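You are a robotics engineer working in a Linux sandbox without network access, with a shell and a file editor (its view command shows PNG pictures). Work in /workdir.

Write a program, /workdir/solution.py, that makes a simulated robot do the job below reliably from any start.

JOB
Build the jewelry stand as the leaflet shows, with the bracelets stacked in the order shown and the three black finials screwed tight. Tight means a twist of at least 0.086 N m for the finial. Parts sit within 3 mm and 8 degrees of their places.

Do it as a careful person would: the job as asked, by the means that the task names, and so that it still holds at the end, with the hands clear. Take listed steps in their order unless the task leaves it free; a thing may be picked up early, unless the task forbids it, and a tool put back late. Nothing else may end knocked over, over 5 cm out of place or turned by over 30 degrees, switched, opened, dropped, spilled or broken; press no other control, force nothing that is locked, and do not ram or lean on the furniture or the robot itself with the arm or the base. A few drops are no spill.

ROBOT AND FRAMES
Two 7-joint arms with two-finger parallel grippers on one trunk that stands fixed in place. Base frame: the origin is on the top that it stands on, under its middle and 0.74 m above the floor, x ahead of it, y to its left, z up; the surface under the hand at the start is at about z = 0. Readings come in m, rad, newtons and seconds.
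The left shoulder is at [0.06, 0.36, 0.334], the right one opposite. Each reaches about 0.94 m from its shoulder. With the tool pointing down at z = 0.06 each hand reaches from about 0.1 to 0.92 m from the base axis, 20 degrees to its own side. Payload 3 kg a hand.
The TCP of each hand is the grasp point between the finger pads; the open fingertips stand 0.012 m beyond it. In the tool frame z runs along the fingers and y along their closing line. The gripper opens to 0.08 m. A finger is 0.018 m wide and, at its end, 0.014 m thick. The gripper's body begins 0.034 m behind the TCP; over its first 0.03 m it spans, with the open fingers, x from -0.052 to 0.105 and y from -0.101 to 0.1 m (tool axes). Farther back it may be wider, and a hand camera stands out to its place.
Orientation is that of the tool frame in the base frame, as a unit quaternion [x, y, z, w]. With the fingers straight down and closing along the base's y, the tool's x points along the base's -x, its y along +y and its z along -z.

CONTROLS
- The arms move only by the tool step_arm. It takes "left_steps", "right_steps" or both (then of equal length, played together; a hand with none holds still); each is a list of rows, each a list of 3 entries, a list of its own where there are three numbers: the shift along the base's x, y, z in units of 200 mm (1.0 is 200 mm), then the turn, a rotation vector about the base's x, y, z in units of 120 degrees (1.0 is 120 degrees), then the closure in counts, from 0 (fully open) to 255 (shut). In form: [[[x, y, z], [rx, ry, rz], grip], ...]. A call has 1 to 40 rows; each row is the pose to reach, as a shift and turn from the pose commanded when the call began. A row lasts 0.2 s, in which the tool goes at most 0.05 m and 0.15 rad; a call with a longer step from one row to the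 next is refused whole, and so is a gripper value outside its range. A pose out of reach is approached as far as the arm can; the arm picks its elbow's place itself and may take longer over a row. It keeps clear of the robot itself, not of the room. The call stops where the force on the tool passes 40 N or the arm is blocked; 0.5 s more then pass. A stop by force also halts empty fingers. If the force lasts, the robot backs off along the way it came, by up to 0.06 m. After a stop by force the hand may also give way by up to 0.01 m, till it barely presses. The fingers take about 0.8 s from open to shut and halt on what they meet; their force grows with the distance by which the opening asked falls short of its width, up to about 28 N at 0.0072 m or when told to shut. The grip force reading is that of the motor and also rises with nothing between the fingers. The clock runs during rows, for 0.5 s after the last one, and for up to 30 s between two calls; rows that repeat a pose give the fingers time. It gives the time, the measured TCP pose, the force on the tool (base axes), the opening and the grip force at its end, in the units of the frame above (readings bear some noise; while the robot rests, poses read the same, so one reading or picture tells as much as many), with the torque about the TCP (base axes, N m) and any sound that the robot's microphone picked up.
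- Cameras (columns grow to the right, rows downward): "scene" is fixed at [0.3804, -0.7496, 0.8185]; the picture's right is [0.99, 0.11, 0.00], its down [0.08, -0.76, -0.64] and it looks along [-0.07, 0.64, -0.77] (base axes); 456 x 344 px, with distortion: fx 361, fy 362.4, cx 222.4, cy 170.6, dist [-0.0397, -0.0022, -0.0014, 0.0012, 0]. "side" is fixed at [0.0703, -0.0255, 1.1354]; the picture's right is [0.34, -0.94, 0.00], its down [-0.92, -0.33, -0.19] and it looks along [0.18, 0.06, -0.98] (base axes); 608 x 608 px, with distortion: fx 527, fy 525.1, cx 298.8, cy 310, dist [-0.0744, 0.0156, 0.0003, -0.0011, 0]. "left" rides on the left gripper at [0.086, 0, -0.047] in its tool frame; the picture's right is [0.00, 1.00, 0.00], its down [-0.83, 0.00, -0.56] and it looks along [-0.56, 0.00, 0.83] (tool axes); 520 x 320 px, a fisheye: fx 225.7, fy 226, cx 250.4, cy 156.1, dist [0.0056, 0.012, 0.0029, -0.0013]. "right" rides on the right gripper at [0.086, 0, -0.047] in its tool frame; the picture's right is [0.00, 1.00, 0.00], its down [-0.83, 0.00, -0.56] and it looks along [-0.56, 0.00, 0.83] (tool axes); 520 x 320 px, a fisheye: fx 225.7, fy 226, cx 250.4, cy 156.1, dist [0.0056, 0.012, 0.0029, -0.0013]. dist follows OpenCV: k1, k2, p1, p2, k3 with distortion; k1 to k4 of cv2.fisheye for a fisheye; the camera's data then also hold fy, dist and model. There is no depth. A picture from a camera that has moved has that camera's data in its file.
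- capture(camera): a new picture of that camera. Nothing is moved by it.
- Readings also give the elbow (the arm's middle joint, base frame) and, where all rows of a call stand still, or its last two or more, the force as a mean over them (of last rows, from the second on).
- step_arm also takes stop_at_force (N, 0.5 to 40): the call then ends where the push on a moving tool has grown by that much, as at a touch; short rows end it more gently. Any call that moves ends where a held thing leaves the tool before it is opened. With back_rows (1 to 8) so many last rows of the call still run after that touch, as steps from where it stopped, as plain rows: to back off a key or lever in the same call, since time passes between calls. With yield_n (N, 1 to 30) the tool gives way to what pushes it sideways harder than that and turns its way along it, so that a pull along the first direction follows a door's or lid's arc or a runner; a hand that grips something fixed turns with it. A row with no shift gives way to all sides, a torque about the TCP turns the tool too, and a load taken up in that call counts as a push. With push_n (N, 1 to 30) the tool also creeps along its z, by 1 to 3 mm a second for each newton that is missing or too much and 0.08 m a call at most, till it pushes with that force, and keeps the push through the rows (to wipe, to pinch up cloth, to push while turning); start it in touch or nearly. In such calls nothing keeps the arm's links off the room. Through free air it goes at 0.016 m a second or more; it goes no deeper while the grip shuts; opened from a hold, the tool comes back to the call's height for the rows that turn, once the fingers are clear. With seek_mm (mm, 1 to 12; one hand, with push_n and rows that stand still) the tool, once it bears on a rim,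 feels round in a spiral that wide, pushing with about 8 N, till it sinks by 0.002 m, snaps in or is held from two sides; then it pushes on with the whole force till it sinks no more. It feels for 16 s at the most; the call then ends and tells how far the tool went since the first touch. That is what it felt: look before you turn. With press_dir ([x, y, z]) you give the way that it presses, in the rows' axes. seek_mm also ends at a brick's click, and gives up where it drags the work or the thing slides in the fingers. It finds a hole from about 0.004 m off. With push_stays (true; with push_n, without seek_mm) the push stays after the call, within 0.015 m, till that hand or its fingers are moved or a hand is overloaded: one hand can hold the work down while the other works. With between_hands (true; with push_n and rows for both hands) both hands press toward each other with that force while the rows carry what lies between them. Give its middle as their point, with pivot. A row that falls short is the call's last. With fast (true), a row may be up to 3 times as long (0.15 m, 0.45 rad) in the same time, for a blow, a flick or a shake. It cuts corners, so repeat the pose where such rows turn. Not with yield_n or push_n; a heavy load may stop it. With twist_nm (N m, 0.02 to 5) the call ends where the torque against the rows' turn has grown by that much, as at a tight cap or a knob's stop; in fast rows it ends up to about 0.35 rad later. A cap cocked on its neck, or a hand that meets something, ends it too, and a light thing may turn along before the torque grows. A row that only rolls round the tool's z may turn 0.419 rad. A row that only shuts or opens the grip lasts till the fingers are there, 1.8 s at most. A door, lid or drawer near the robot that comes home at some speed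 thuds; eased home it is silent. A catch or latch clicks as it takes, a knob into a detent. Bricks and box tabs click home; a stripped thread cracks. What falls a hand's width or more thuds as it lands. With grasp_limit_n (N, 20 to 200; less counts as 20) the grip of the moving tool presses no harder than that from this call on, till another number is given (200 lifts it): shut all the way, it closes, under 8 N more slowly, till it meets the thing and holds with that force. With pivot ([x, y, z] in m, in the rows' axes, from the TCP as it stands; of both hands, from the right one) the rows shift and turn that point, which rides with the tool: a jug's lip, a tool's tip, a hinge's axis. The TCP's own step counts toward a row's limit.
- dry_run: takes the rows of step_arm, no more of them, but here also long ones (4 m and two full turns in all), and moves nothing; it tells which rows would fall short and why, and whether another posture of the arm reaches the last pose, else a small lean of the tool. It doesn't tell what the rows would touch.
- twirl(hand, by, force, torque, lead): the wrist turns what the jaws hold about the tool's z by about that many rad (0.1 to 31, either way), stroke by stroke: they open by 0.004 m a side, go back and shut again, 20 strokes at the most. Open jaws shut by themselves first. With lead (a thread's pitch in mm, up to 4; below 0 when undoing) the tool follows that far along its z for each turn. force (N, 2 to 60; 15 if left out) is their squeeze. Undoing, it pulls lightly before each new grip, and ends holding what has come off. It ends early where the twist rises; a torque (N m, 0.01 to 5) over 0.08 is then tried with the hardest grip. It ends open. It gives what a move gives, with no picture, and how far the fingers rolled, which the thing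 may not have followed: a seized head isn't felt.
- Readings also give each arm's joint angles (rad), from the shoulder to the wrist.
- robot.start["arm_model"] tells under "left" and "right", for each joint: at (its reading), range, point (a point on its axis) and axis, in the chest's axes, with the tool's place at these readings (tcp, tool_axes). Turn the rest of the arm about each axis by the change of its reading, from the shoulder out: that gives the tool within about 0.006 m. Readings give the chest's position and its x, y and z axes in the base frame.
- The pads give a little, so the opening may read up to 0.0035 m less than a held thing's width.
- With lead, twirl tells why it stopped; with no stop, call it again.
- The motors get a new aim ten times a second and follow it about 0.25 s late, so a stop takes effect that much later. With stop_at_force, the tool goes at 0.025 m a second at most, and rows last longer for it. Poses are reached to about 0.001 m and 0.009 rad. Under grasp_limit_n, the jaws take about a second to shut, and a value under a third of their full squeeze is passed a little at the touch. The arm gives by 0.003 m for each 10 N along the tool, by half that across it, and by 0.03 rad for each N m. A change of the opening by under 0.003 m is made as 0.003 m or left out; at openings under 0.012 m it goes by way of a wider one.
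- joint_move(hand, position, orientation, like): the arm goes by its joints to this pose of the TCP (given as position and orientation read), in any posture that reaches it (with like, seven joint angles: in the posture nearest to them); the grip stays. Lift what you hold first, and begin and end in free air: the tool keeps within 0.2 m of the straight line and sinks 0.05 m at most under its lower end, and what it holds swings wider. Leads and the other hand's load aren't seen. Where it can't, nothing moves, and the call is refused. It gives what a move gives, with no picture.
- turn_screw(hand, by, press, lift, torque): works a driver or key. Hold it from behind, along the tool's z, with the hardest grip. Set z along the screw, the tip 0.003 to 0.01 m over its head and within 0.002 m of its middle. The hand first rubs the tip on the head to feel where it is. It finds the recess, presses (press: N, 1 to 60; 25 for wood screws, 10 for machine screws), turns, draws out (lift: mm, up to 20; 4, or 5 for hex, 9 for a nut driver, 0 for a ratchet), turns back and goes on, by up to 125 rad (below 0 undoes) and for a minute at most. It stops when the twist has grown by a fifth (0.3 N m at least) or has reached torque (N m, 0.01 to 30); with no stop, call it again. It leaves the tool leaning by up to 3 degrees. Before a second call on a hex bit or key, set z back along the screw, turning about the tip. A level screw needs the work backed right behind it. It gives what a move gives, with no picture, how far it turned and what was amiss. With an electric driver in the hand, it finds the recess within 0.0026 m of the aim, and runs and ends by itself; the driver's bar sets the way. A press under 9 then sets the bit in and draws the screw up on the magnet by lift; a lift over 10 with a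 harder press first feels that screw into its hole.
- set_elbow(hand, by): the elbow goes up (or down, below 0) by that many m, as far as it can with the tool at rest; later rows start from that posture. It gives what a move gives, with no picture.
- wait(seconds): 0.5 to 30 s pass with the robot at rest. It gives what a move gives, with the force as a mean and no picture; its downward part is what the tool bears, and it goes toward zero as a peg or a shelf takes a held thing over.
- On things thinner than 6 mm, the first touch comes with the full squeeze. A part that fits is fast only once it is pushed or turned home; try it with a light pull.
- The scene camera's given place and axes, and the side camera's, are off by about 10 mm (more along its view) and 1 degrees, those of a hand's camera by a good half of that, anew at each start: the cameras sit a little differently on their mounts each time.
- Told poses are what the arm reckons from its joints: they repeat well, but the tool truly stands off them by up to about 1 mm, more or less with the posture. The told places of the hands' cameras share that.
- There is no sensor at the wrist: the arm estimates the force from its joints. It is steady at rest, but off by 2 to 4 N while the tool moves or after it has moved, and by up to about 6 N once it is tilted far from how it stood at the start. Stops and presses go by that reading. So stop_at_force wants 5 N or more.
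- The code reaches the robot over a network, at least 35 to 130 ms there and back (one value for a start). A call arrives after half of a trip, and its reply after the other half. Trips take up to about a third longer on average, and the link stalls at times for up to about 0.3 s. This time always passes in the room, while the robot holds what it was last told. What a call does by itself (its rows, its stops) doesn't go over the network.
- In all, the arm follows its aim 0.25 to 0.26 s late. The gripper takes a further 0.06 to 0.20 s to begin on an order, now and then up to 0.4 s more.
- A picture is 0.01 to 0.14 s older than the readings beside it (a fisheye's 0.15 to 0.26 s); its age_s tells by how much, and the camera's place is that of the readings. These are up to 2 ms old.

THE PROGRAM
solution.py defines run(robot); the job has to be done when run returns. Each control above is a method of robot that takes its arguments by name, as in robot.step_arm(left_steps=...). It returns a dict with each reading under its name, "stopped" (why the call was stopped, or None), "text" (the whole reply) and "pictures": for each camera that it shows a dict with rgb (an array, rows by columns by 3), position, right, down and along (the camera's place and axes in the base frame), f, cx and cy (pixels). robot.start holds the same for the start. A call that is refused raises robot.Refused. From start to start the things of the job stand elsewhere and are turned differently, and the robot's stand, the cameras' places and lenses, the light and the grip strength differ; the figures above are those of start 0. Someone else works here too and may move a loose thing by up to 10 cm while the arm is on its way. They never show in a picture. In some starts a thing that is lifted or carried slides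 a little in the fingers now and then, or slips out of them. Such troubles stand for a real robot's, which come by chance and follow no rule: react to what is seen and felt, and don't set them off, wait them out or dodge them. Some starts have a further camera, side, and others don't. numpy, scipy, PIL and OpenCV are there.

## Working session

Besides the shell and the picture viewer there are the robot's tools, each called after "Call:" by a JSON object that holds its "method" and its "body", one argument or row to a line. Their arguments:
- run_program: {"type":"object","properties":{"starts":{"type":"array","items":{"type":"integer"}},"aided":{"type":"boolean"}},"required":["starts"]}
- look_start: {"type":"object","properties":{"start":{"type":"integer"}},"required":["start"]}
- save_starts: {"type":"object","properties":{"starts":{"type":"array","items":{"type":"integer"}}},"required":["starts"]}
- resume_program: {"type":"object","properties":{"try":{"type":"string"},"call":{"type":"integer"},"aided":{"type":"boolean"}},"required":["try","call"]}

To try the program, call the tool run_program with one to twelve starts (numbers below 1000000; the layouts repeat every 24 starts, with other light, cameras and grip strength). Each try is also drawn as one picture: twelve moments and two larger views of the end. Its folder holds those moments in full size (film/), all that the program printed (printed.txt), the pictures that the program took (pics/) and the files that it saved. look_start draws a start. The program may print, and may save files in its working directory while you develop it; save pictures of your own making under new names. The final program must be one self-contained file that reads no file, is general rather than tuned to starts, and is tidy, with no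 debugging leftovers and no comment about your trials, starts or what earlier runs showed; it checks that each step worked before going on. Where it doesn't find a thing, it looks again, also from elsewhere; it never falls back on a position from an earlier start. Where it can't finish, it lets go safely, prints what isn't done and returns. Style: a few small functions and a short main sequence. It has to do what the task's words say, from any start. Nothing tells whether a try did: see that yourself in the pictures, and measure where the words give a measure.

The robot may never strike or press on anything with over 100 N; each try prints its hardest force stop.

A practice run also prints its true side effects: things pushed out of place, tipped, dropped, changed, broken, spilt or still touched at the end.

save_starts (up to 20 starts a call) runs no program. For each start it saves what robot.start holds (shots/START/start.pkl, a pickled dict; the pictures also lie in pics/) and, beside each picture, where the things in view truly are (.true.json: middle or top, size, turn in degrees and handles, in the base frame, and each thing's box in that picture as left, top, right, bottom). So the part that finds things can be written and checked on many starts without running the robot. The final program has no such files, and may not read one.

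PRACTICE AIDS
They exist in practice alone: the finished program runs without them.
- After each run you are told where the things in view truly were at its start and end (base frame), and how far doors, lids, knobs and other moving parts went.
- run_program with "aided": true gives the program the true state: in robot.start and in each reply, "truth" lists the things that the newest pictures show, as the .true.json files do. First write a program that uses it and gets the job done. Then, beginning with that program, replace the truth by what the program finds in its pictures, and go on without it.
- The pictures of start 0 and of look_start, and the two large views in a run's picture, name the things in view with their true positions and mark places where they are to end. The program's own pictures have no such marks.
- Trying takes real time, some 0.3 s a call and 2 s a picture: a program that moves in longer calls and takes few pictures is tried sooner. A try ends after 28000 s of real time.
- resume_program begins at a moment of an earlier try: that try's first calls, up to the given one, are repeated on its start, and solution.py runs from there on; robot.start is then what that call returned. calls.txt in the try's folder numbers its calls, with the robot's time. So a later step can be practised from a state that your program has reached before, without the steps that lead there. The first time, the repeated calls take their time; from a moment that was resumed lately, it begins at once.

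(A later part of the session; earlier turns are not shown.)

```bash
cd /workdir && wc -l src/* && cat build.sh && cat src/60_bench*
```

```text
   91 src/00_head.py
  150 src/10_shapes.py
   38 src/15_kinds.py
  197 src/20_vision.py
   75 src/30_kin.py
   98 src/40_arm.py
  181 src/50_room.py
  354 src/60_bench.py
  243 src/70_handling.py
   36 src/80_fit.py
  372 src/82_work.py
   30 src/90_main.py
 1865 total
#!/bin/bash
# build.sh dev.py eX.py: dev build ; build.sh (no args): final build without the # DEV lines
cd /workdir
if [ $# = 0 ]; then cat src/[0-9]*.py | grep -v '# DEV$' > solution.py; else cat src/[0-9]*.py $@ > solution.py; fi
python3 -m py_compile solution.py && wc -l solution.py
# ------------------------------------------------------------------ finding things

LEVEL = [0.003, 0.003, 0.003]  # doubt in height, roll and pitch of what lies flat


class Bench:
    """The two arms and all that is known to stand round them."""

    def __init__(self, robot):
        self.arms = [Arm(robot, "left"), Arm(robot, "right")]
        self.mat = self.base = None
        self.leaflets, self.loose, self.fitted = [], [], []
        self.letdowns = []  # spots where a part seemed to lie but could not be had
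        self.whim = 0  # chance in the choice of views and grasps, so that a second try differs from the first

    def other(self, arm):
        return self.arms[arm is self.arms[0]]

    def parking(self, arm):
        """The posture in which an arm waits: high over its end of the mat, its shoulder clear of the posts."""
        aside = np.clip(arm.linkage.mirror * self.mat.middle[1] - 0.11, -0.3, 0) / 0.35
        sockets = carried(self.base.pose, np.array([(*at, 0) for at in SOCKETS.values()]) * MM)
        aside += (0.25 - aside) * ramp(norm((sockets - arm.linkage.shoulder)[:, :2]).min(), 0.28, 0.23)
        return np.array([aside, -0.8, 0, 2.3, 0, 1.5, 0])

    def fixtures(self):
        return [Body(FEET, np.eye(4)), Body(RACKS, self.mat.pose), Body(WALLS, self.mat.pose)] + self.leaflets

    def bodies(self):
        return self.fixtures() + [self.base] + self.loose + self.fitted

    def besides(self, *bodies):
        return [body for body in self.bodies() if body not in bodies]

    def forget(self, *parts):
        self.loose = [part for part in self.loose if part not in parts]
        self.letdowns += [part.middle for part in parts]

    def upright(self, part):
        """The pose in which a part would stand flat where it is."""
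        pose = shift(*part.middle[:2], 0) @ turn(heading(part.pose) * Z)
        return shift(self.ground(carried(pose, part.shape.skin)).max() * Z) @ pose

    def level_under(self, body, margin):
        return np.ptp(self.ground(body.skin + margin * unit((body.skin - body.middle) * [1, 1, 0]))) == 0

    def ground(self, points):
        """The height of the table, or of the mat, rack or slab, under each point."""
        height = 0
        for pose, shape in ((self.mat.pose, MAT), (self.mat.pose, RACKS), (self.base.pose, SLAB)):
            spots = carried(inv(pose), points)[..., :2]
            for low, high in (solid.bounds for solid in shape.solids):
                height = np.maximum(height, (high[2] + pose[2, 3]) * ((spots > low[:2]) & (spots < high[:2])).all(-1))
        return height


def persist(bench, step, *arguments):
    """Take a step, and where it gives trouble take it again a little differently."""
    for bench.whim in (0, 0.7, 1.4):
        try:
            return step(bench, *arguments)
        except Trouble as trouble:
            print(f"Trying again: {trouble}.")
    return step(bench, *arguments)


def attempt(bench, step, *arguments):
    """Persist with a step on which no other depends, and say so if it does not work out."""
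    try:
        persist(bench, step, *arguments)
    except Trouble as trouble:
        print(f"Not done: {trouble}.")


def make_way(bench, arm):
    other = bench.other(arm)
    if abs(other.joints - bench.parking(other)).max() > 0.15:
        Room(bench, other).travel(bench.parking(other))


def look_at(bench, arm, point, distance, yaw, pitch, baseline=0.0, body=None):
    """Take a view of a point from about that side, or two views a baseline apart."""
    room, others = Room(bench, arm), bench.besides(body)

    def ends(tool):
        return [tool @ shift(0, side * baseline, 0) for side in (-0.5, 0.5)]

    def price(tool):
        if min(room.hand_gap(end, WIDE) for end in (tool, *ends(tool))) < 0.018:
            return RULED_OUT
        hidden = sum(other.hides(place(end @ arm.mount), body.skin[::9]).mean()
                     for other, end in product(others, ends(tool))) if body else 0
        strain, posture = room.posture_for(*ends(tool))
        return (strain + 5 * hidden, posture) if posture is not None and room.gap(posture) > 0.01 else RULED_OUT

    options = []
    for turned, tipped, farther in product(np.arange(-6, 6) * 0.52, np.arange(-3, 4) * 0.2, (0, 0.05, 0.11)):
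        tool = downward(yaw + turned, pitch + tipped)
        options.append((abs(turned) + 2 * abs(tipped) + 25 * farther + bench.whim * CHANCE.random(),
                        shift(point - carried(tool @ arm.mount, (distance + farther) * Z)) @ tool))
    room.travel(cheapest(options, price)[1])
    if arm.closure and not arm.load:
        arm.grip(WIDE)
    views = [arm.look()]
    if baseline:
        arm.slide(arm.tool @ shift(0, baseline, 0), 0.04)
        arm.hover = arm.tool
        views.append(arm.look())
    return views


def find_mat(bench, views):
    score, pose = footprint_matches(floor_map(views, "mat", 0.006, []), MAT, np.eye(4), np.arange(-5, 6) * 0.07, 1)[0]
    if score < 0.25:
        raise Trouble("the mat is not in view")
    bench.mat = Body(MAT, pose)
    refine(bench.mat, views, [30, 30, *LEVEL, 5], (12, 8, 5, 3), ())


def find_base(bench, views):
    floor = floor_map(views, "marble", 0.024, bench.fixtures())
    score, pose = footprint_matches(floor, SLAB, np.eye(4), np.arange(36) * 5 * DEG, 1)[0]
    if score < 0.3:
        raise Trouble("the base is not in view")
    slab = Body(SLAB, shift(0, 0, MAT_TOP * MM) @ pose)
    refine(slab, views, [30, 30, *LEVEL, 5], (10, 6, 4), ())
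    return fit_base(views, slab.pose)


def fit_base(views, pose):
    """The base that fits a slab at this pose, whichever way round it stands."""
    ways = [Body(BASE, pose @ turn(angle * Z)) for angle in (0, np.pi)]
    return max(ways, key=lambda base: refine(base, views, [5, 5, 1, 1, 1, 2]))


def follow_base(bench, views):
    """Find out whether the base has been moved, and with it all that it carries."""
    def fit(base):
        return refine(base, views, [3, 3, *LEVEL, 1], (), (4, 3, 2, 1.5))

    old, found = bench.base.pose, find_base(bench, views).pose
    stayed, moved = Body(BASE, old), Body(BASE, nudged(old, step_between(old, found) * [1, 1, 0, 0, 0, 1]))
    gain = fit(moved) - fit(stayed)
    print("  base gain %.2f" % gain, step_between(old, moved.pose) / UNITS)  # DEV
    if gain > 0.1:
        for body in [bench.base, *bench.fitted]:
            body.pose = moved.pose @ inv(old) @ body.pose


def find_leaflet(bench, views):
    def sheet(along):
        return Body(LEAFLET, bench.mat.pose @ shift(0.165, along, 0))

    strip = np.linspace([0.01, 0, 0.02], [0.08, 0, 0.14], 12)
    spots = np.arange(-0.55, 0.55, 0.01)
    white = [coloured(carried(sheet(along).pose, strip), "marble", views) - 0.3 for along in spots]
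    leaflet = sheet(spots[np.convolve(white, np.ones(43), "same").argmax()])
    fit = refine(leaflet, views, [20, 30, 2, 0.01, 1, 5], (16, 10, 6, 4), ())
    print("leaflet %.2f" % fit, step_between(bench.mat.pose, leaflet.pose) / ([MM] * 3 + [DEG] * 3))  # DEV
    if fit < 0.1:
        raise Trouble("the leaflet is not in view")
    return leaflet


def find_standing_posts(bench, views):
    """Tell which post stands in which slot of the holder, by where the brass ends."""
    def fit(post):
        under, over = (coloured(carried(post.pose, 2 * post.shape.middle + np.outer(heights, MM * Z)), "brass", views)
                       for heights in (range(-45, -10, 3), range(8, 30, 3)))
        return under - over

    posts = [[Part(KINDS[f"{size} post"], bench.mat.pose @ shift(np.r_[slot, MAT_TOP] * MM)) for slot in HOLDER_SLOTS]
             for size in POST_LENGTHS]
    fits = np.array([[fit(post) for post in row] for row in posts])
    return [posts[i][j] for i, j in zip(*linear_sum_assignment(-fits)) if fits[i, j] > 0.3]


def hunt(bench, part, views):
    """The pose near its present one in which a tall part, standing, leaning or lying, best covers its colour."""
    def rated(tries):
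        tilts = tries[:, 3].clip(0, part.kind.topple * DEG)
        poses = np.tile(np.eye(4), (len(tries), 1, 1))
        poses[:, :3, :3], poses[:, :2, 3] = spins(Z, tries[:, 2]) @ spins(Y, tilts), tries[:, :2]
        skin, inside, outside = (probes * (1 + by * MM / probes.max(0)) @ poses[:, :3, :3].transpose(0, 2, 1)
                                 + place(poses)[:, None] for by in (0, -2, 7))
        poses[:, 2, 3] = (bench.ground(skin) - skin[..., 2]).max(1)
        inside, outside = (agreement(points + poses[:, 2:3, 3:] * Z, part.shape.colour, views, bench.besides(part))
                           for points in (inside, outside))
        scores = (inside ** 2).mean(1) - 0.7 * (outside ** 2).mean(1) - 0.03 * (tilts == tries[:, 3])
        return tries[np.argsort(-scores)], poses[scores.argmax()]

    probes = CHANCE.choice(part.shape.skin, 60) - part.shape.middle
    spots = CHANCE.normal(CHANCE.choice(part.skin, 20000), 0.02 + 0.3 * part.shape.radius)
    spots = spots[spots[:, 2] > bench.ground(spots)]
    spots = spots[np.argsort(-agreement(spots[None], part.shape.colour, views, bench.besides(part))[0])[:150]]
    tries, pose = rated(np.c_[CHANCE.choice(spots[:, :2], 1200), CHANCE.uniform([0, -0.4], [2 * np.pi, 3], (1200, 2))])
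    for count in (40, 20, 10, 5, 3):
        spread = np.multiply([0.008, 0.008, 0.4, 0.3], np.sqrt(count / 40))
        tries, pose = rated(np.r_[tries[:count], CHANCE.normal(CHANCE.choice(tries[:count], 300), spread)])
    return pose @ shift(-part.shape.middle)


def find_lying(bench, views, kind, count):
    """The parts of a kind that lie on the table, the surest first."""
    others = bench.bodies()
    rest = turn(np.pi / 2 * Y * (kind.turns == 4))
    height = min(0.02, np.ptp(carried(rest, kind.shape.skin)[:, 2]) / 2 + 0.003)
    floor = floor_map(views, kind.shape.colour, height + 0.02 * (bench.ground(FLOOR_POINTS) > 0.02), others)
    floor *= (abs(FLOOR - bench.mat.middle[:2] + [0.04, 0]) < [0.33, 0.6]).all(-1) & (FLOOR[..., 0] > 0.07)
    found = []
    yaws = [0] if kind.turns == ROUND else np.arange(24) * 7.5 * DEG
    for score, pose in footprint_matches(floor, kind.shape, rest, yaws, count + 2):
        part = Part(kind, shift(0, 0, bench.ground(carried(pose, kind.shape.middle))) @ pose)
        score *= refine(part, views, [5, 5, 4, 3, 3, 5], (5, 3, 2), (), others)
        doubts = (sum(norm(spot - part.middle) < 0.02 for spot in bench.letdowns)
                  + sum(norm(other.skin - part.middle).min() < 0.014 for other in bench.loose + bench.fitted))
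        if score > 0.05:
            found.append((score * 0.4 ** doubts * refine(part, views, [3] * 6, (), (2, 1.5, 1), others), part))
    return [part for _, part in sorted(found, key=lambda f: -f[0])[:count]]


def first_look(bench):
    """Find the mat and the base from high up. Till the posts and the leaflet are found, give them ample room."""
    aside = 0.05 * bench.whim * CHANCE.choice((-1, 1))
    for arm in bench.arms:
        arm.slide(shift(-0.02, 0, 0.38 - arm.tool[2, 3]) @ arm.tool, 0.04)
        arm.slide(shift(0.37, arm.tool[1, 3] + aside, 0.36 + 0.04 * bench.whim) @ downward(0, 34 * DEG), 0.04)
    views = [arm.look() for arm in bench.arms]
    find_mat(bench, views)
    bench.base = find_base(bench, views)
    bench.loose = [Part(KINDS["tall post"], bench.mat.pose @ shift(np.r_[slot, 20] * MM)) for slot in HOLDER_SLOTS]
    bench.leaflets = [Body(LEAFLET, bench.mat.pose @ shift(0.15, along, 0)) for along in (-0.2, 0.2)]


def calibrate(bench, arm):
    """Find how the camera truly sits on the hand, from views of the base from several sides."""
    make_way(bench, arm)
    sides = (0.3, 0, 34), (0.24, -50, 5), (0.22, 45, 20), (0.26, 110, 0), (0.26, 190, 25)
    views = [look_at(bench, arm, bench.base.middle, distance, arm.linkage.mirror * yaw * DEG, pitch * DEG)[0]
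             for distance, yaw, pitch in sides]
    slab, mount = Body(SLAB, bench.base.pose), arm.mount
    refine(slab, views, [20, 20, 2, 2, 2, 5], (16, 10, 6, 4), (), mount=True)
    bench.base = fit_base(views, slab.pose)
    fit = refine(bench.base, views, [20, 20, 5, 3, 3, 5], (), (4, 3, 2, 2, 1.5), mount=True)
    print("calibrated", arm.name, fit, place(arm.mount) * 1000, bench.base.middle * 1000, lean(bench.base.pose) / DEG)  # DEV
    if fit < 0.4:
        arm.mount = mount
        bench.base = find_base(bench, views[-1:])
        raise Trouble(f"the {arm.name} camera's views of the base do not agree")
    return views


def look_around(bench):
    """Views of the whole table, and of the holder from its side."""
    views = []
    for arm in bench.arms[::-1]:
        make_way(bench, arm)
        for along in (0.1, 0.4):
            views += look_at(bench, arm, bench.mat.middle - [0.06, arm.linkage.mirror * along, 0], 0.33, 0, 30 * DEG)
    for yaw in (-0.3, 0.3):
        views += look_at(bench, arm, carried(bench.mat.pose, np.r_[HOLDER_SLOTS[1], 110] * MM), 0.3, yaw, 0)
    return views


def take_stock(bench, views):
    """Forget the loose parts that are gone from their spots, and find all that are missing."""
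    def missing(kind):
        return kind.count - sum(part.kind is kind for part in bench.fitted + bench.loose)

    def stays(part):
        if part.fallen:
            part.pose, part.fallen = bench.upright(part), False
            return evidence(part, views, [3, 3, *LEVEL, 3], (3, 2, 1.5), bench.besides(part)) > 0.15
        held = any(arm.load is part for arm in bench.arms)
        return held or coloured(part.skin, part.shape.colour, views, bench.besides(part)) > 0.25

    print("  stock", *("%s %.2f" % (p.kind.name[:4], coloured(p.skin, p.shape.colour, views, bench.besides(p))) for p in bench.loose))  # DEV
    bench.loose = list(filter(stays, bench.loose))
    bench.loose += [post for post in find_standing_posts(bench, views) if missing(post.kind)]
    for kind in filter(missing, KINDS.values()):
        bench.loose += find_lying(bench, views, kind, missing(kind))


def survey(bench, views):
    views = views + look_around(bench)
    refine(bench.mat, views, [10, 10, *LEVEL, 2], (6, 4, 3), (), bench.bodies())
    bench.leaflets, bench.loose = [find_leaflet(bench, views)], []
    take_stock(bench, views)


def get_bearings(bench):
    persist(bench, first_look)
    views = [view for arm in bench.arms for view in persist(bench, calibrate, arm)]
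    refine(bench.mat, views, [10, 10, *LEVEL, 2], (8, 6, 4), (), bench.bodies())
    persist(bench, survey, views)


def rests(part):
    """The turns in which a part may have come to rest."""
    now = shift(-place(part.pose)) @ part.pose
    if part.kind.turns == 4:
        turns = [k * np.pi / 8 * Z for k in range(4)] if lean(now) < 0.3 else [0 * Y, np.pi * Y]
        return [now @ turn(by) for by in turns]
    if part.kind.topple:
        return [now]
    if part.shape is BAR:
        tilts = [angle * DEG * X for angle in (30, -30, 90, -90, 180)]
    else:
        angles = (30, 90) if part.shape is FINIAL else (25,)
        tilts = [angle * DEG * turn(k * np.pi / 4 * Z)[:3, 0] for angle, k in product(angles, range(8))]
    return [turn(heading(part.pose) * Z) @ turn(tilt) for tilt in [0 * X] + tilts]


def settle(bench, part, views):
    """Fit a part closely, trying each way in which it may rest. Gives the share of its edges found."""
    fits, others = [], bench.besides(part)
    if lean(part.pose) < 0.3 and bench.ground(place(part.pose)) > part.pose[2, 3] + 0.01 and part.kind.turns == 4:
        return refine(part, views, [3, 3, 1, 0.5, 0.5, 3], (), (4, 3, 2, 1.5), others)  # a post in the holder
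    if part.kind.topple:
        part.pose = hunt(bench, part, views)
    for rest in rests(part):
        body = Body(part.shape, shift(part.middle) @ rest @ shift(-part.shape.middle))
        refine(body, views, [10, 10, 6, 2, 2, 6], (12, 7), (), others)
        fit = refine(body, views, [5, 5, 5, 12, 12, 8], (4, 3), (2, 2, 1.5), others)
        afloat = np.percentile(body.skin[:, 2] - bench.ground(body.skin), 2)
        unlikely = 30 * max(0, -afloat - 2 * MM) + 0.1 * ramp(afloat, 3 * MM, 8 * MM) + 0.02 * lean(body.pose)
        fits.append((fit - unlikely, body.pose))
    fit, part.pose = max(fits, key=lambda f: f[0])
    flat = Body(part.shape, bench.upright(part))
    print("  settle v%d fit %.2f lean %.1f off flat %.1f" % (views[0].index, fit, lean(part.pose) / DEG, norm(flat.skin - part.skin).max() / MM), part.middle / MM)  # DEV
    if norm(flat.skin - part.skin).max() < (8 if bench.level_under(flat, 2 * MM) else 2.5) * MM:
        height = flat.pose[2, 3]
        refine(flat, views, [3, 3, 1, *LEVEL[1:], 3], (), (3, 2, 1.5), others)
        part.pose = shift((height - flat.pose[2, 3]) * Z) @ flat.pose
    return fit


def look_closely(bench, arm, part):
    """Views of a part from several sides."""
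    away = part.middle - arm.linkage.shoulder
    yaw, distance = np.arctan2(away[1], away[0]), 0.12 + 0.7 * part.shape.radius + part.shape.middle[2]
    views = look_at(bench, arm, part.middle, distance, yaw, 0, 0.1, part)
    if part.kind.small:
        yaw = heading(arm.tool) + np.pi - 1.3 * np.sign(yaw)
        views += look_at(bench, arm, part.middle, distance, yaw, 0.2, 0.1, part)
    return views


def inspect(bench, arm, part):
    if settle(bench, part, look_closely(bench, arm, part)) < 0.35:
        bench.forget(part)
        raise Trouble(f"the {part.kind.name} is not where it was")
```

```bash
cd /workdir && cat src/00_head* src/10_shapes* src/15_kinds* src/20_vision*
```

```text
"""Builds the jewelry stand as its leaflet shows, guided by the two hand cameras."""
from dataclasses import dataclass
from itertools import product

import cv2
import numpy as np
from scipy.optimize import linear_sum_assignment
from scipy.sparse.csgraph import dijkstra
from scipy.spatial import ConvexHull, cKDTree
from scipy.spatial.transform import Rotation

MM, DEG = 0.001, np.pi / 180
X, Y, Z = np.eye(3)
CHANCE = np.random.default_rng(0)


class Trouble(Exception):
    """A step did not work out."""


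class Refusal(Trouble):
    """The robot would not make a move."""


# ------------------------------------------------------------------ poses (4 x 4 matrices)

def shift(*xyz):
    pose = np.eye(4)
    pose[:3, 3] = np.ravel(xyz)
    return pose


def turn(rotvec):
    pose = np.eye(4)
    pose[:3, :3] = cv2.Rodrigues(np.asarray(rotvec, float))[0]
    return pose


def inv(pose):
    return np.linalg.inv(pose)


def place(pose):
    return pose[..., :3, 3]


def carried(pose, points):
    return points @ pose[:3, :3].T + pose[:3, 3]


def turn_between(a, b):
    return Rotation.from_matrix(b[:3, :3] @ a[:3, :3].T).as_rotvec()


def nudged(pose, step):
    """The pose shifted by step[:3] and turned about its own origin by step[3:]."""
    out = turn(step[3:]) @ pose
    out[:3, 3] = place(pose) + step[:3]
    return out


def step_between(a, b):
    return np.r_[place(b) - place(a), turn_between(a, b)]


def spin(angle):
    """The step that only turns about the vertical."""
    return np.r_[0, 0, 0, angle * Z]


def norm(v):
    return np.linalg.norm(v, axis=-1)


def unit(v):
    return v / (norm(v)[..., None] + 1e-12)


def heading(pose):
    return np.arctan2(pose[1, 0], pose[0, 0])


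def lean(pose):
    return np.arccos(np.clip(pose[2, 2], -1, 1))


def downward(yaw, pitch=0.0):
    """The tool pointing down; a positive pitch raises its camera's side."""
    return turn(yaw * Z) @ turn((np.pi + pitch) * Y)


# ------------------------------------------------------------------ shapes (drawn in mm)

class Solid:
    """A convex piece: its faces, points along its edges and points on its skin."""

    def __init__(self, corners, step):
        corners = np.asarray(corners, float) * MM
        hull = ConvexHull(corners)
        normals, edges, skin = hull.equations[:, :3], [], []
        for face, triangle in enumerate(hull.simplices):
            for k, neighbour in enumerate(hull.neighbors[face]):
                if neighbour > face and normals[face] @ normals[neighbour] < 0.99999:
                    a, b = corners[np.delete(triangle, k)]
                    count = max(1, int(norm(b - a) / step))
                    edges += [[a + (b - a) * (i + 0.5) / count, b - a, normals[face], normals[neighbour]]
                              for i in range(count)]
            count = int(norm(np.ptp(corners[triangle], axis=0)) / (2 * step)) + 1
            mix = [(i, j, count - i - j) for i in range(count + 1) for j in range(count + 1 - i)]
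            skin.append(np.array(mix) / count @ corners[triangle])
        skin = np.concatenate([corners] + skin)
        self.skin = skin[np.unique((skin / (1.5 * step)).round(), axis=0, return_index=True)[1]]
        self.faces = hull.equations[np.unique(hull.equations.round(6), axis=0, return_index=True)[1]]
        self.edges, self.middle = np.array(edges), corners.mean(0)
        self.radius, self.bounds = norm(corners - self.middle).max(), (corners.min(0), corners.max(0))

    def hides(self, eye, points, beyond=1.0):
        """Which rays from the eye, drawn out by the factor beyond, pass through the piece."""
        hit = norm(np.cross(unit(points - eye), self.middle - eye)) < self.radius
        slopes = (points[hit] - eye) @ self.faces[:, :3].T + 1e-12
        meets = -(self.faces[:, :3] @ eye + self.faces[:, 3] + 0.1 * MM) / slopes
        hit[hit] = (np.where(slopes < 0, meets, 0).max(1)
                    < np.where(slopes > 0, meets, beyond).min(1, initial=beyond))
        return hit


class Shape:
    """Convex pieces of one colour and the rims on them. Where the pieces are fused, only the rims show."""

    def __init__(self, colour, pieces, rims=(), step=1.5, fused=False):
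        self.colour = colour
        self.solids, rims = ([Solid(corners, step * MM) for corners in group] for group in (pieces, rims))
        self.edges = np.concatenate([s.edges for s in (rims if fused else self.solids + rims)])
        self.skin = np.concatenate([s.skin for s in self.solids])
        self.middle = (self.skin.min(0) + self.skin.max(0)) / 2
        self.radius = norm(self.skin - self.middle).max()

    def hides(self, eye, points, beyond=1.0):
        hit = norm(np.cross(unit(points - eye), self.middle - eye)) < self.radius
        if hit.any():
            hit[hit] = np.any([s.hides(eye, points[hit], beyond) for s in self.solids], axis=0)
        return hit

    def edges_seen(self, eye, outline_only):
        """Points on the edges that show from the eye, with the directions along and out of them."""
        points, along, left, right = self.edges.transpose(1, 0, 2)
        facing = [((eye - points) * normal).sum(1) > 0 for normal in (left, right)]
        crease = facing[0] & facing[1] & ((left * right).sum(1) < 0.5)
        shown = (facing[0] != facing[1]) | (crease & (not outline_only))
        points, along = points[shown], along[shown]
        out = unit(np.cross(along, points - eye))
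        out *= np.where((out * (left + right)[shown]).sum(1) < 0, -1, 1)[:, None]
        hidden = self.hides(eye, points + 0.5 * MM * out, 9.0) if outline_only else self.hides(eye, points)
        return points[~hidden], along[~hidden], out[~hidden]


def block(length, width, low, high, x=0, y=0):
    return list(product((x - length / 2, x + length / 2), (y - width / 2, y + width / 2), (low, high)))


def lathed(profile, x=0, y=0, angles=np.arange(32) * np.pi / 16):
    return [(x + r * np.cos(a), y + r * np.sin(a), z) for r, z in profile for a in angles]


def square_rim(width, z, x=0, y=0):
    return block(width, width, z, z + 0.02, x, y)


def round_rim(radius, z, x=0, y=0):
    return lathed([(radius, z), (radius, z + 0.02)], x, y)


def bracelet_shape(colour):
    section = [(31.7, 0), (37.6, 0), (38.4, 0.9), (38.4, 15.1), (37.6, 16), (31.7, 16)]
    return Shape(colour, [lathed(section, angles=np.array([k, k + 1]) * np.pi / 16) for k in range(32)],
                 [lathed(section), round_rim(31.7, 0), round_rim(31.7, 16)], step=3, fused=True)


def post_shape(length):
    return Shape("brass", [block(12, 12, 0, length - 19), block(8, 8, length - 19, length - 9.5),
                           lathed([(2.6, length - 9.5), (2.6, length)], angles=np.arange(12) * np.pi / 6)])


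ROUND = 24
MAT_TOP, MARBLE_TOP = 6, 18
SOCKETS = {"tall": (-90, 48), "medium": (0, 48), "short": (90, 48)}
POST_LENGTHS = {"tall": 210, "medium": 170, "short": 130}
COLUMN_PEG, CONE_PEGS, RECESS = (-88, -26), [(-12, -32), (36, -32)], (98, -28)
BRACELET_ORDER = ["red", "yellow", "teal"]
HOLDER_SLOTS = [(85, 200), (85, 255), (85, 310)]

SLAB = Shape("marble", [block(276, 140, 0, MARBLE_TOP)], step=4)
FITTINGS = ([block(21, 21, MARBLE_TOP, 40, *at) for at in SOCKETS.values()]
            + [lathed([(6, MARBLE_TOP), (6, 34.5)], *COLUMN_PEG)]
            + [lathed([(4, MARBLE_TOP), (4, 28)], *at) for at in CONE_PEGS])
BASE = Shape("marble", [block(276, 140, 0, MARBLE_TOP)] + FITTINGS, step=2.5,
             rims=[square_rim(13, 40, *at) for at in SOCKETS.values()] + [round_rim(28.3, MARBLE_TOP, *RECESS)])
COLUMN = Shape("purple", [lathed([(27, 0), (27, 58), (24.7, 66), (20.3, 70), (15, 72)])], step=3)
CONE = Shape("pink", [lathed([(14, 0), (14, 14), (4.1, 56), (2, 58)])])
CUP = Shape("brass", [lathed([(25.8, 0), (27, 1.2), (27, 18)])], [round_rim(23.4, 18)], step=2.5)
BRACELETS = {colour: bracelet_shape(colour) for colour in BRACELET_ORDER}
POSTS = {size: post_shape(length) for size, length in POST_LENGTHS.items()}
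BAR = Shape("brass", [block(18, 18, 0, 10)] + [block(47, 9.4, 0, 10, x) for x in (-32.5, 32.5)]
            + [block(6, 9.4, 10, 18, x) for x in (-53, 53)], [square_rim(9.4, 10)])
FINIAL = Shape("black", [lathed([(11.9, 0), (11.9, 13.5), (10, 18.5), (6.8, 21.5), (3.5, 23)])])

# The work place, drawn from the middle of the mat: post holder, two rails and the walls.
MAT = Shape("mat", [block(280, 800, 0, MAT_TOP)], step=4)
RACKS = Shape("wood", [block(33, 148, MAT_TOP, 24, 85, 255)]
              + [block(130, 8, MAT_TOP, 14, -50, y) for y in (205, 275)], step=2)
WALLS = Shape("wall", [block(1000, 10, 0, 900, -100, 650), block(10, 1300, 0, 900, 370)], step=12)
LEAFLET = Shape("marble", [[(x, y, z) for x, z in ((0, 5), (3, 3), (145, 265), (148, 263)) for y in (-210, 210)]],
                step=4)

# The robot's fixed parts: the feet of its arms and the camera mast between them.
FEET = Shape("robot", [lathed([(74, 0), (74, 30), (58, 140), (58, 260)], 60, y)
                       + block(170, 170, 0, 30, -10, y) for y in (-360, 360)]
             + [lathed([(50, 0), (50, 60)], 30), block(130, 50, 60, 130, 20),
                block(60, 60, 130, 131, 0) + block(60, 60, 900, 901, -250)], step=6)
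FINGER = Shape("robot", [block(21, 17, -7, 13.5, 0, 7), block(21, 12, -8, -7, 0, 10) + block(24, 25, -36, -20, 0, 15)])
PALM = Shape("robot", [block(50, 210, -35, -33) + block(66, 210, -100, -60)], step=10)


@dataclass(eq=False)
class Body:
    shape: Shape
    pose: np.ndarray

    @property
    def middle(self):
        return carried(self.pose, self.shape.middle)

    @property
    def skin(self):
        return carried(self.pose, self.shape.skin)

    def hides(self, eye, points):
        back = inv(self.pose)
        return self.shape.hides(carried(back, eye), carried(back, points))


@dataclass(eq=False)
class Kind:
    """A sort of part. Heights are in mm over its foot."""
    name: str
    shape: Shape
    count: int
    width: float  # between the pads
    grip: float  # height at which it is held
    entry: float  # height over its seat at which it first meets it
    snug: float  # height over its seat from which on it must be in line with it
    turns: int = ROUND  # the ways round in which it fits its seat
    small: bool = False  # its pose in the fingers does not show well, so it has to be taken standing flat
    thread: float = 0  # how far it is screwed down
    topple: float = 0  # by how many degrees it can fall over, if it is taller than wide


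KINDS = {kind.name: kind for kind in [
    Kind("column", COLUMN, 1, 54, 46, 17, 17, topple=90),
    Kind("cone", CONE, 2, 28, 25.5, 10, 10, topple=103),
    Kind("cup", CUP, 1, 54, 21.5, 6, 6),
    *(Kind(f"{colour} bracelet", BRACELETS[colour], 1, 76.8, 21, 72, 16) for colour in BRACELET_ORDER),
    *(Kind(f"{size} post", POSTS[size], 1, 12, length - 30, 22, 22, 4, topple=90)
      for size, length in POST_LENGTHS.items()),
    Kind("bar", BAR, 3, 18, 13.5, 19, 10, 2, small=True),
    Kind("finial", FINIAL, 3, 23.8, 19.5, 9, 9, small=True, thread=4.8)]}


class Part(Body):
    def __init__(self, kind, pose):
        super().__init__(kind.shape, pose)
        self.kind, self.moves, self.fallen = kind, 0, False

    @property
    def rolled(self):
        """Whether this is a bar that lies on its side or back."""
        return self.shape is BAR and lean(self.pose) > 1.1


# ------------------------------------------------------------------ pictures

def ramp(value, none, full):
    return np.clip((value - none) / (full - none), 0, 1)


class View:
    """A picture of a hand's camera, with the pose of the tool that took it."""

    def __init__(self, arm, picture, tool, opening):
        self.arm, self.picture, self.tool, self.opening = arm, picture, tool, opening
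        self.light = cv2.GaussianBlur((np.float32(picture["rgb"]) / 255) ** 2.2, (0, 0), 0.6)
        self.maps = {}

    @property
    def eye(self):
        return self.tool @ self.arm.mount

    def pixels(self, points):
        lens, local = self.picture, carried(inv(self.eye), points)
        angle = np.arctan2(norm(local[:, :2]), local[:, 2])
        spread = angle * np.polyval([*lens["dist"][::-1], 1], np.minimum(angle, 1.5) ** 2)
        return unit(local[:, :2]) * spread[:, None] * [lens["f"], lens["fy"]] + [lens["cx"], lens["cy"]]

    def sees(self, points, others=()):
        """Which points lie in the picture with neither the hand nor another body in front."""
        lens, pixels = self.picture, self.pixels(points)
        shown = (((pixels > 3) & (pixels < np.subtract(self.light.shape[1::-1], 4))).all(1)
                 & (norm(pixels - [lens["cx"], lens["cy"]]) < 1.06 * lens["f"]))
        hand = [Body(FINGER, self.tool @ turn(side * Z) @ shift(0, self.opening / 2, 0)) for side in (0, np.pi)]
        for body in [*hand, Body(PALM, self.tool), *others]:
            shown[shown] = ~body.hides(place(self.eye), points[shown])
        return shown

    def likeness(self, colour):
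        """How well each pixel agrees with a material's colour, from 0 to 1."""
        if colour not in self.maps:
            r, g, b = np.log(255 * self.light ** (1 / 2.2) + 8).transpose(2, 0, 1)
            red, yellow = r - g, g - b
            mat = (red < -0.03) & (red > -0.3) & (yellow > 0.15) & (g > 4.3)
            if mat.sum() > 2000:
                red, yellow = red - np.median(red[mat]) - 0.13, yellow - np.median(yellow[mat]) + 0.30
            bright = np.maximum(r, g)
            lit = ramp(bright - np.percentile(bright, 70), -1.0, -0.5)
            gold = ramp(yellow, 0.48, 0.75) * ramp(red, -0.08, 0.02) * ramp(red, 0.95, 0.75)
            self.maps[colour] = np.float32({
                "mat": ramp(red, 0.1, -0.05) * ramp(red, -0.45, -0.3) * ramp(yellow, 0.12, 0.2),
                "marble": ramp(red, -0.08, -0.02) * ramp(red, 0.26, 0.19) * ramp(yellow, 0.32, 0.23) * lit,
                "brass": np.maximum(gold, 0.5 * ramp(g, 5.45, 5.55)),
                "yellow": gold,
                "red": ramp(red, 0.45, 0.8) * ramp(yellow, -0.15, 0) * ramp(red - yellow, 0.1, 0.3),
                "teal": ramp(red, -0.22, -0.5),
                "pink": ramp(red - yellow, 0, 0.15) * ramp(red, 0.15, 0.27) * ramp(red, 0.75, 0.6)
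                * ramp(yellow, -0.15, -0.05),
                "purple": ramp(red - yellow, 0, 0.25) * ramp(yellow + 0.25 * lit, 0.25, 0.1),
                "black": ramp(bright - np.percentile(bright, 70), -0.65, -1.0) * ramp(red, -0.06, 0.02)
                * ramp(red, 0.45, 0.3) * ramp(yellow, 0.55, 0.4) * ramp(yellow, -0.15, -0.05),
            }[colour])
        return self.maps[colour]


def sampled(image, pixels):
    pixels = np.float32(pixels)
    return cv2.remap(image, pixels[..., 0], pixels[..., 1], cv2.INTER_CUBIC)


def coloured(points, colour, views, others=()):
    """How well the points agree with a colour in the views that see them."""
    values = np.concatenate([sampled(view.likeness(colour), view.pixels(points)[None])[0][view.sees(points, others)]
                             for view in views])
    return values.sum() / max(1, len(values))


def agreement(points, colour, views, others):
    """For each of a table of points, how well the views that see it agree on a colour there."""
    total, weight = 0, 0.3
    for view in views:
        shown = view.sees(points.reshape(-1, 3), others).reshape(points.shape[:2])
        pixels = view.pixels(points.reshape(-1, 3)).reshape(*shown.shape, 2)
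        total, weight = total + shown * sampled(view.likeness(colour), pixels), weight + shown
    return total / weight


def edge_matches(body, view, reach, by_colour, others):
    """Points on the body's edges, how far out (px) the picture has each edge, how clearly, and its length."""
    points, along, out = body.shape.edges_seen(carried(inv(body.pose), place(view.eye)), by_colour)
    points, along, out = carried(body.pose, points), along @ body.pose[:3, :3].T, out @ body.pose[:3, :3].T
    shown = view.sees(points, others)
    if not shown.any():
        return np.zeros((0, 3)), np.zeros((0, 3)), np.zeros(0), np.zeros(0), np.zeros(0)
    points, along, out = points[shown], along[shown], out[shown]
    pixels = view.pixels(points)
    rates = np.stack([(view.pixels(points + 1e-5 * axis) - pixels) / 1e-5 for axis in (X, Y, Z)], axis=2)
    tangent = unit(np.einsum("nij,nj->ni", rates, along))
    normal = tangent[:, ::-1] * [1, -1]
    normal *= np.where(np.einsum("ni,nij,nj->n", normal, rates, out) < 0, -1, 1)[:, None]

    offsets = np.arange(-reach - 2, reach + 2.1, 0.5)
    image = view.likeness(body.shape.colour) if by_colour else view.light
    profile = sum(sampled(image, (pixels + k * tangent)[:, None] + offsets[:, None] * normal[:, None])
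                  for k in (-1, 0, 1)) / 3
    if by_colour:
        strength, offsets = (profile[:, :-4] - profile[:, 4:]) / 0.3, offsets[2:-2]
    else:
        level = np.sqrt(profile.mean((1, 2)) + 0.003)[:, None]
        strength, offsets = norm(profile[:, 2:] - profile[:, :-2]) / level / 0.05, offsets[1:-1]
    before, at, after = strength[:, :-2], strength[:, 1:-1], strength[:, 2:]
    peaks = np.sqrt(at.clip(0)) * (at >= before) * (at >= after) * np.exp(-0.7 * (offsets[1:-1] / reach) ** 2)
    best = np.arange(len(points)), peaks.argmax(1)
    between = (before[best] - after[best]) / (before[best] - 2 * at[best] + after[best] - 1e-9)
    return (points, np.einsum("ni,nij->nj", normal, rates), offsets[1:-1][best[1]] + 0.25 * between.clip(-1, 1),
            ramp(at[best], 0.25, 1) * (peaks[best] > 0), norm(along))


def refine(body, views, doubt, by_colour=(), by_edges=(3, 2, 2, 1.5), others=(), mount=False, axes=None):
    """Move the body, and if asked the camera on its mount, till its edges lie on those in the views.

    doubt is how far the pose may be off: mm along and degrees about the given axes. The other
    figures are the search widths (px) of the rounds. Gives the share of edges that were found.
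    """
    first, arm, found = body.pose, views[0].arm, 0.0
    others = [other for other in others if other is not body]
    spread = np.r_[np.multiply(doubt, [MM] * 3 + [DEG] * 3), [0.02 if mount else 1e-7] * 6]
    axes = shift(place(first)) if axes is None else axes
    stiffness = np.kron(np.eye(4), axes[:3, :3]) / spread
    stiffness[3:6] += np.cross(np.eye(3), place(axes) - place(first)) @ stiffness[:3]
    stiffness = stiffness @ stiffness.T
    for colour, reach in [(True, r) for r in by_colour] + [(False, r) for r in by_edges]:
        rows, gaps, clarity, telling = [], [], [], []
        for view in views:
            points, rate, gap, clear, length = edge_matches(body, view, reach, colour, others)
            rows.append(np.c_[rate, np.cross(points - place(body.pose), rate), -rate @ view.tool[:3, :3],
                              -np.cross(points - place(view.eye), rate) @ view.tool[:3, :3]])
            gaps, clarity = np.r_[gaps, gap], np.r_[clarity, clear]
            telling = np.r_[telling, 1 / length.clip(0.008, 0.06)]
        if len(gaps) < 12:
            return 0.0
        rows, step = np.concatenate(rows), np.zeros(12)
        pull = stiffness @ np.r_[step_between(body.pose, first), np.zeros(6)]
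        for scale in np.geomspace(1, 0.22, 7) * reach:
            weights = 0.5 * clarity / (1 + ((gaps - rows @ step) / scale) ** 2) / max(1, reach / 2) ** 2
            step = np.linalg.solve((rows.T * weights) @ rows + stiffness, (rows.T * weights) @ gaps + pull)
        body.pose = nudged(body.pose, step[:6])
        if mount:
            arm.mount = nudged(arm.mount, step[6:])
        found = np.average(clarity * np.exp(-0.5 * ((gaps - rows @ step) / 0.7) ** 2), weights=telling)
    return found


def evidence(body, views, doubt, by_edges, others):
    """Refine a body's pose, and tell by its edges and its colour how surely it is there, from 0 to 1."""
    return refine(body, views, doubt, (), by_edges, others) ** 2 * coloured(body.skin, body.shape.colour, views, others)


CELL = 2 * MM
FLOOR = np.mgrid[-0.06:0.66:CELL, -0.8:0.9:CELL].transpose(1, 2, 0)
FLOOR_POINTS = FLOOR @ [X, Y]


def floor_map(views, colour, height, others):
    """The likeness of a colour at a height over the table, as the views that see each spot agree on it."""
    points = FLOOR_POINTS + np.multiply.outer(height, Z)
    total, weight = 0, 0.02
    for view in views:
        coarse = points[::2, ::2].reshape(-1, 3)
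        trust = view.sees(coarse, others) * unit(place(view.eye) - coarse)[:, 2] ** 2
        trust = cv2.resize(trust.reshape(points[::2, ::2].shape[:2]), FLOOR.shape[1::-1])
        pixels = view.pixels(points.reshape(-1, 3)).reshape(FLOOR.shape)
        total, weight = total + trust * sampled(view.likeness(colour), pixels), weight + trust
    return np.float32(total / weight)


def footprint_matches(floor, shape, rest, yaws, count):
    """The best places for a shape that rests so, at any of the yaws: (score, pose), best first."""
    half, scores = int(shape.radius / CELL) + 9, []
    for yaw in yaws:
        mask = np.zeros((2 * half + 1,) * 2, np.uint8)
        for solid in shape.solids:
            cells = carried(turn(yaw * Z) @ rest, solid.skin - shape.middle)[:, 1::-1] / CELL + half
            cv2.fillConvexPoly(mask, cv2.convexHull(np.int32(cells.round())), 1)
        apart = cv2.distanceTransform(1 - mask, cv2.DIST_L2, 3)
        border = (apart > 2) & (apart < 7)
        scores.append(cv2.filter2D(floor, -1, np.float32(mask / mask.sum() - border / border.sum()),
                                   borderType=cv2.BORDER_CONSTANT))
    best, which, matches = np.max(scores, axis=0), np.argmax(scores, axis=0), []
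    height = -carried(rest, shape.skin - shape.middle)[:, 2].min()
    for _ in range(count):
        cell = np.unravel_index(best.argmax(), best.shape)
        pose = shift(*FLOOR[cell], height) @ turn(yaws[which[cell]] * Z) @ rest @ shift(-shape.middle)
        matches.append((best[cell], pose))
        taken = np.zeros(best.shape, np.uint8)
        cells = (carried(pose, shape.skin)[:, :2] - FLOOR[0, 0]) / CELL
        cv2.fillConvexPoly(taken, cv2.convexHull(np.int32(cells[:, ::-1].round())), 1)
        best[cv2.dilate(taken, np.ones((9, 9))) > 0] = -1
    return matches
```

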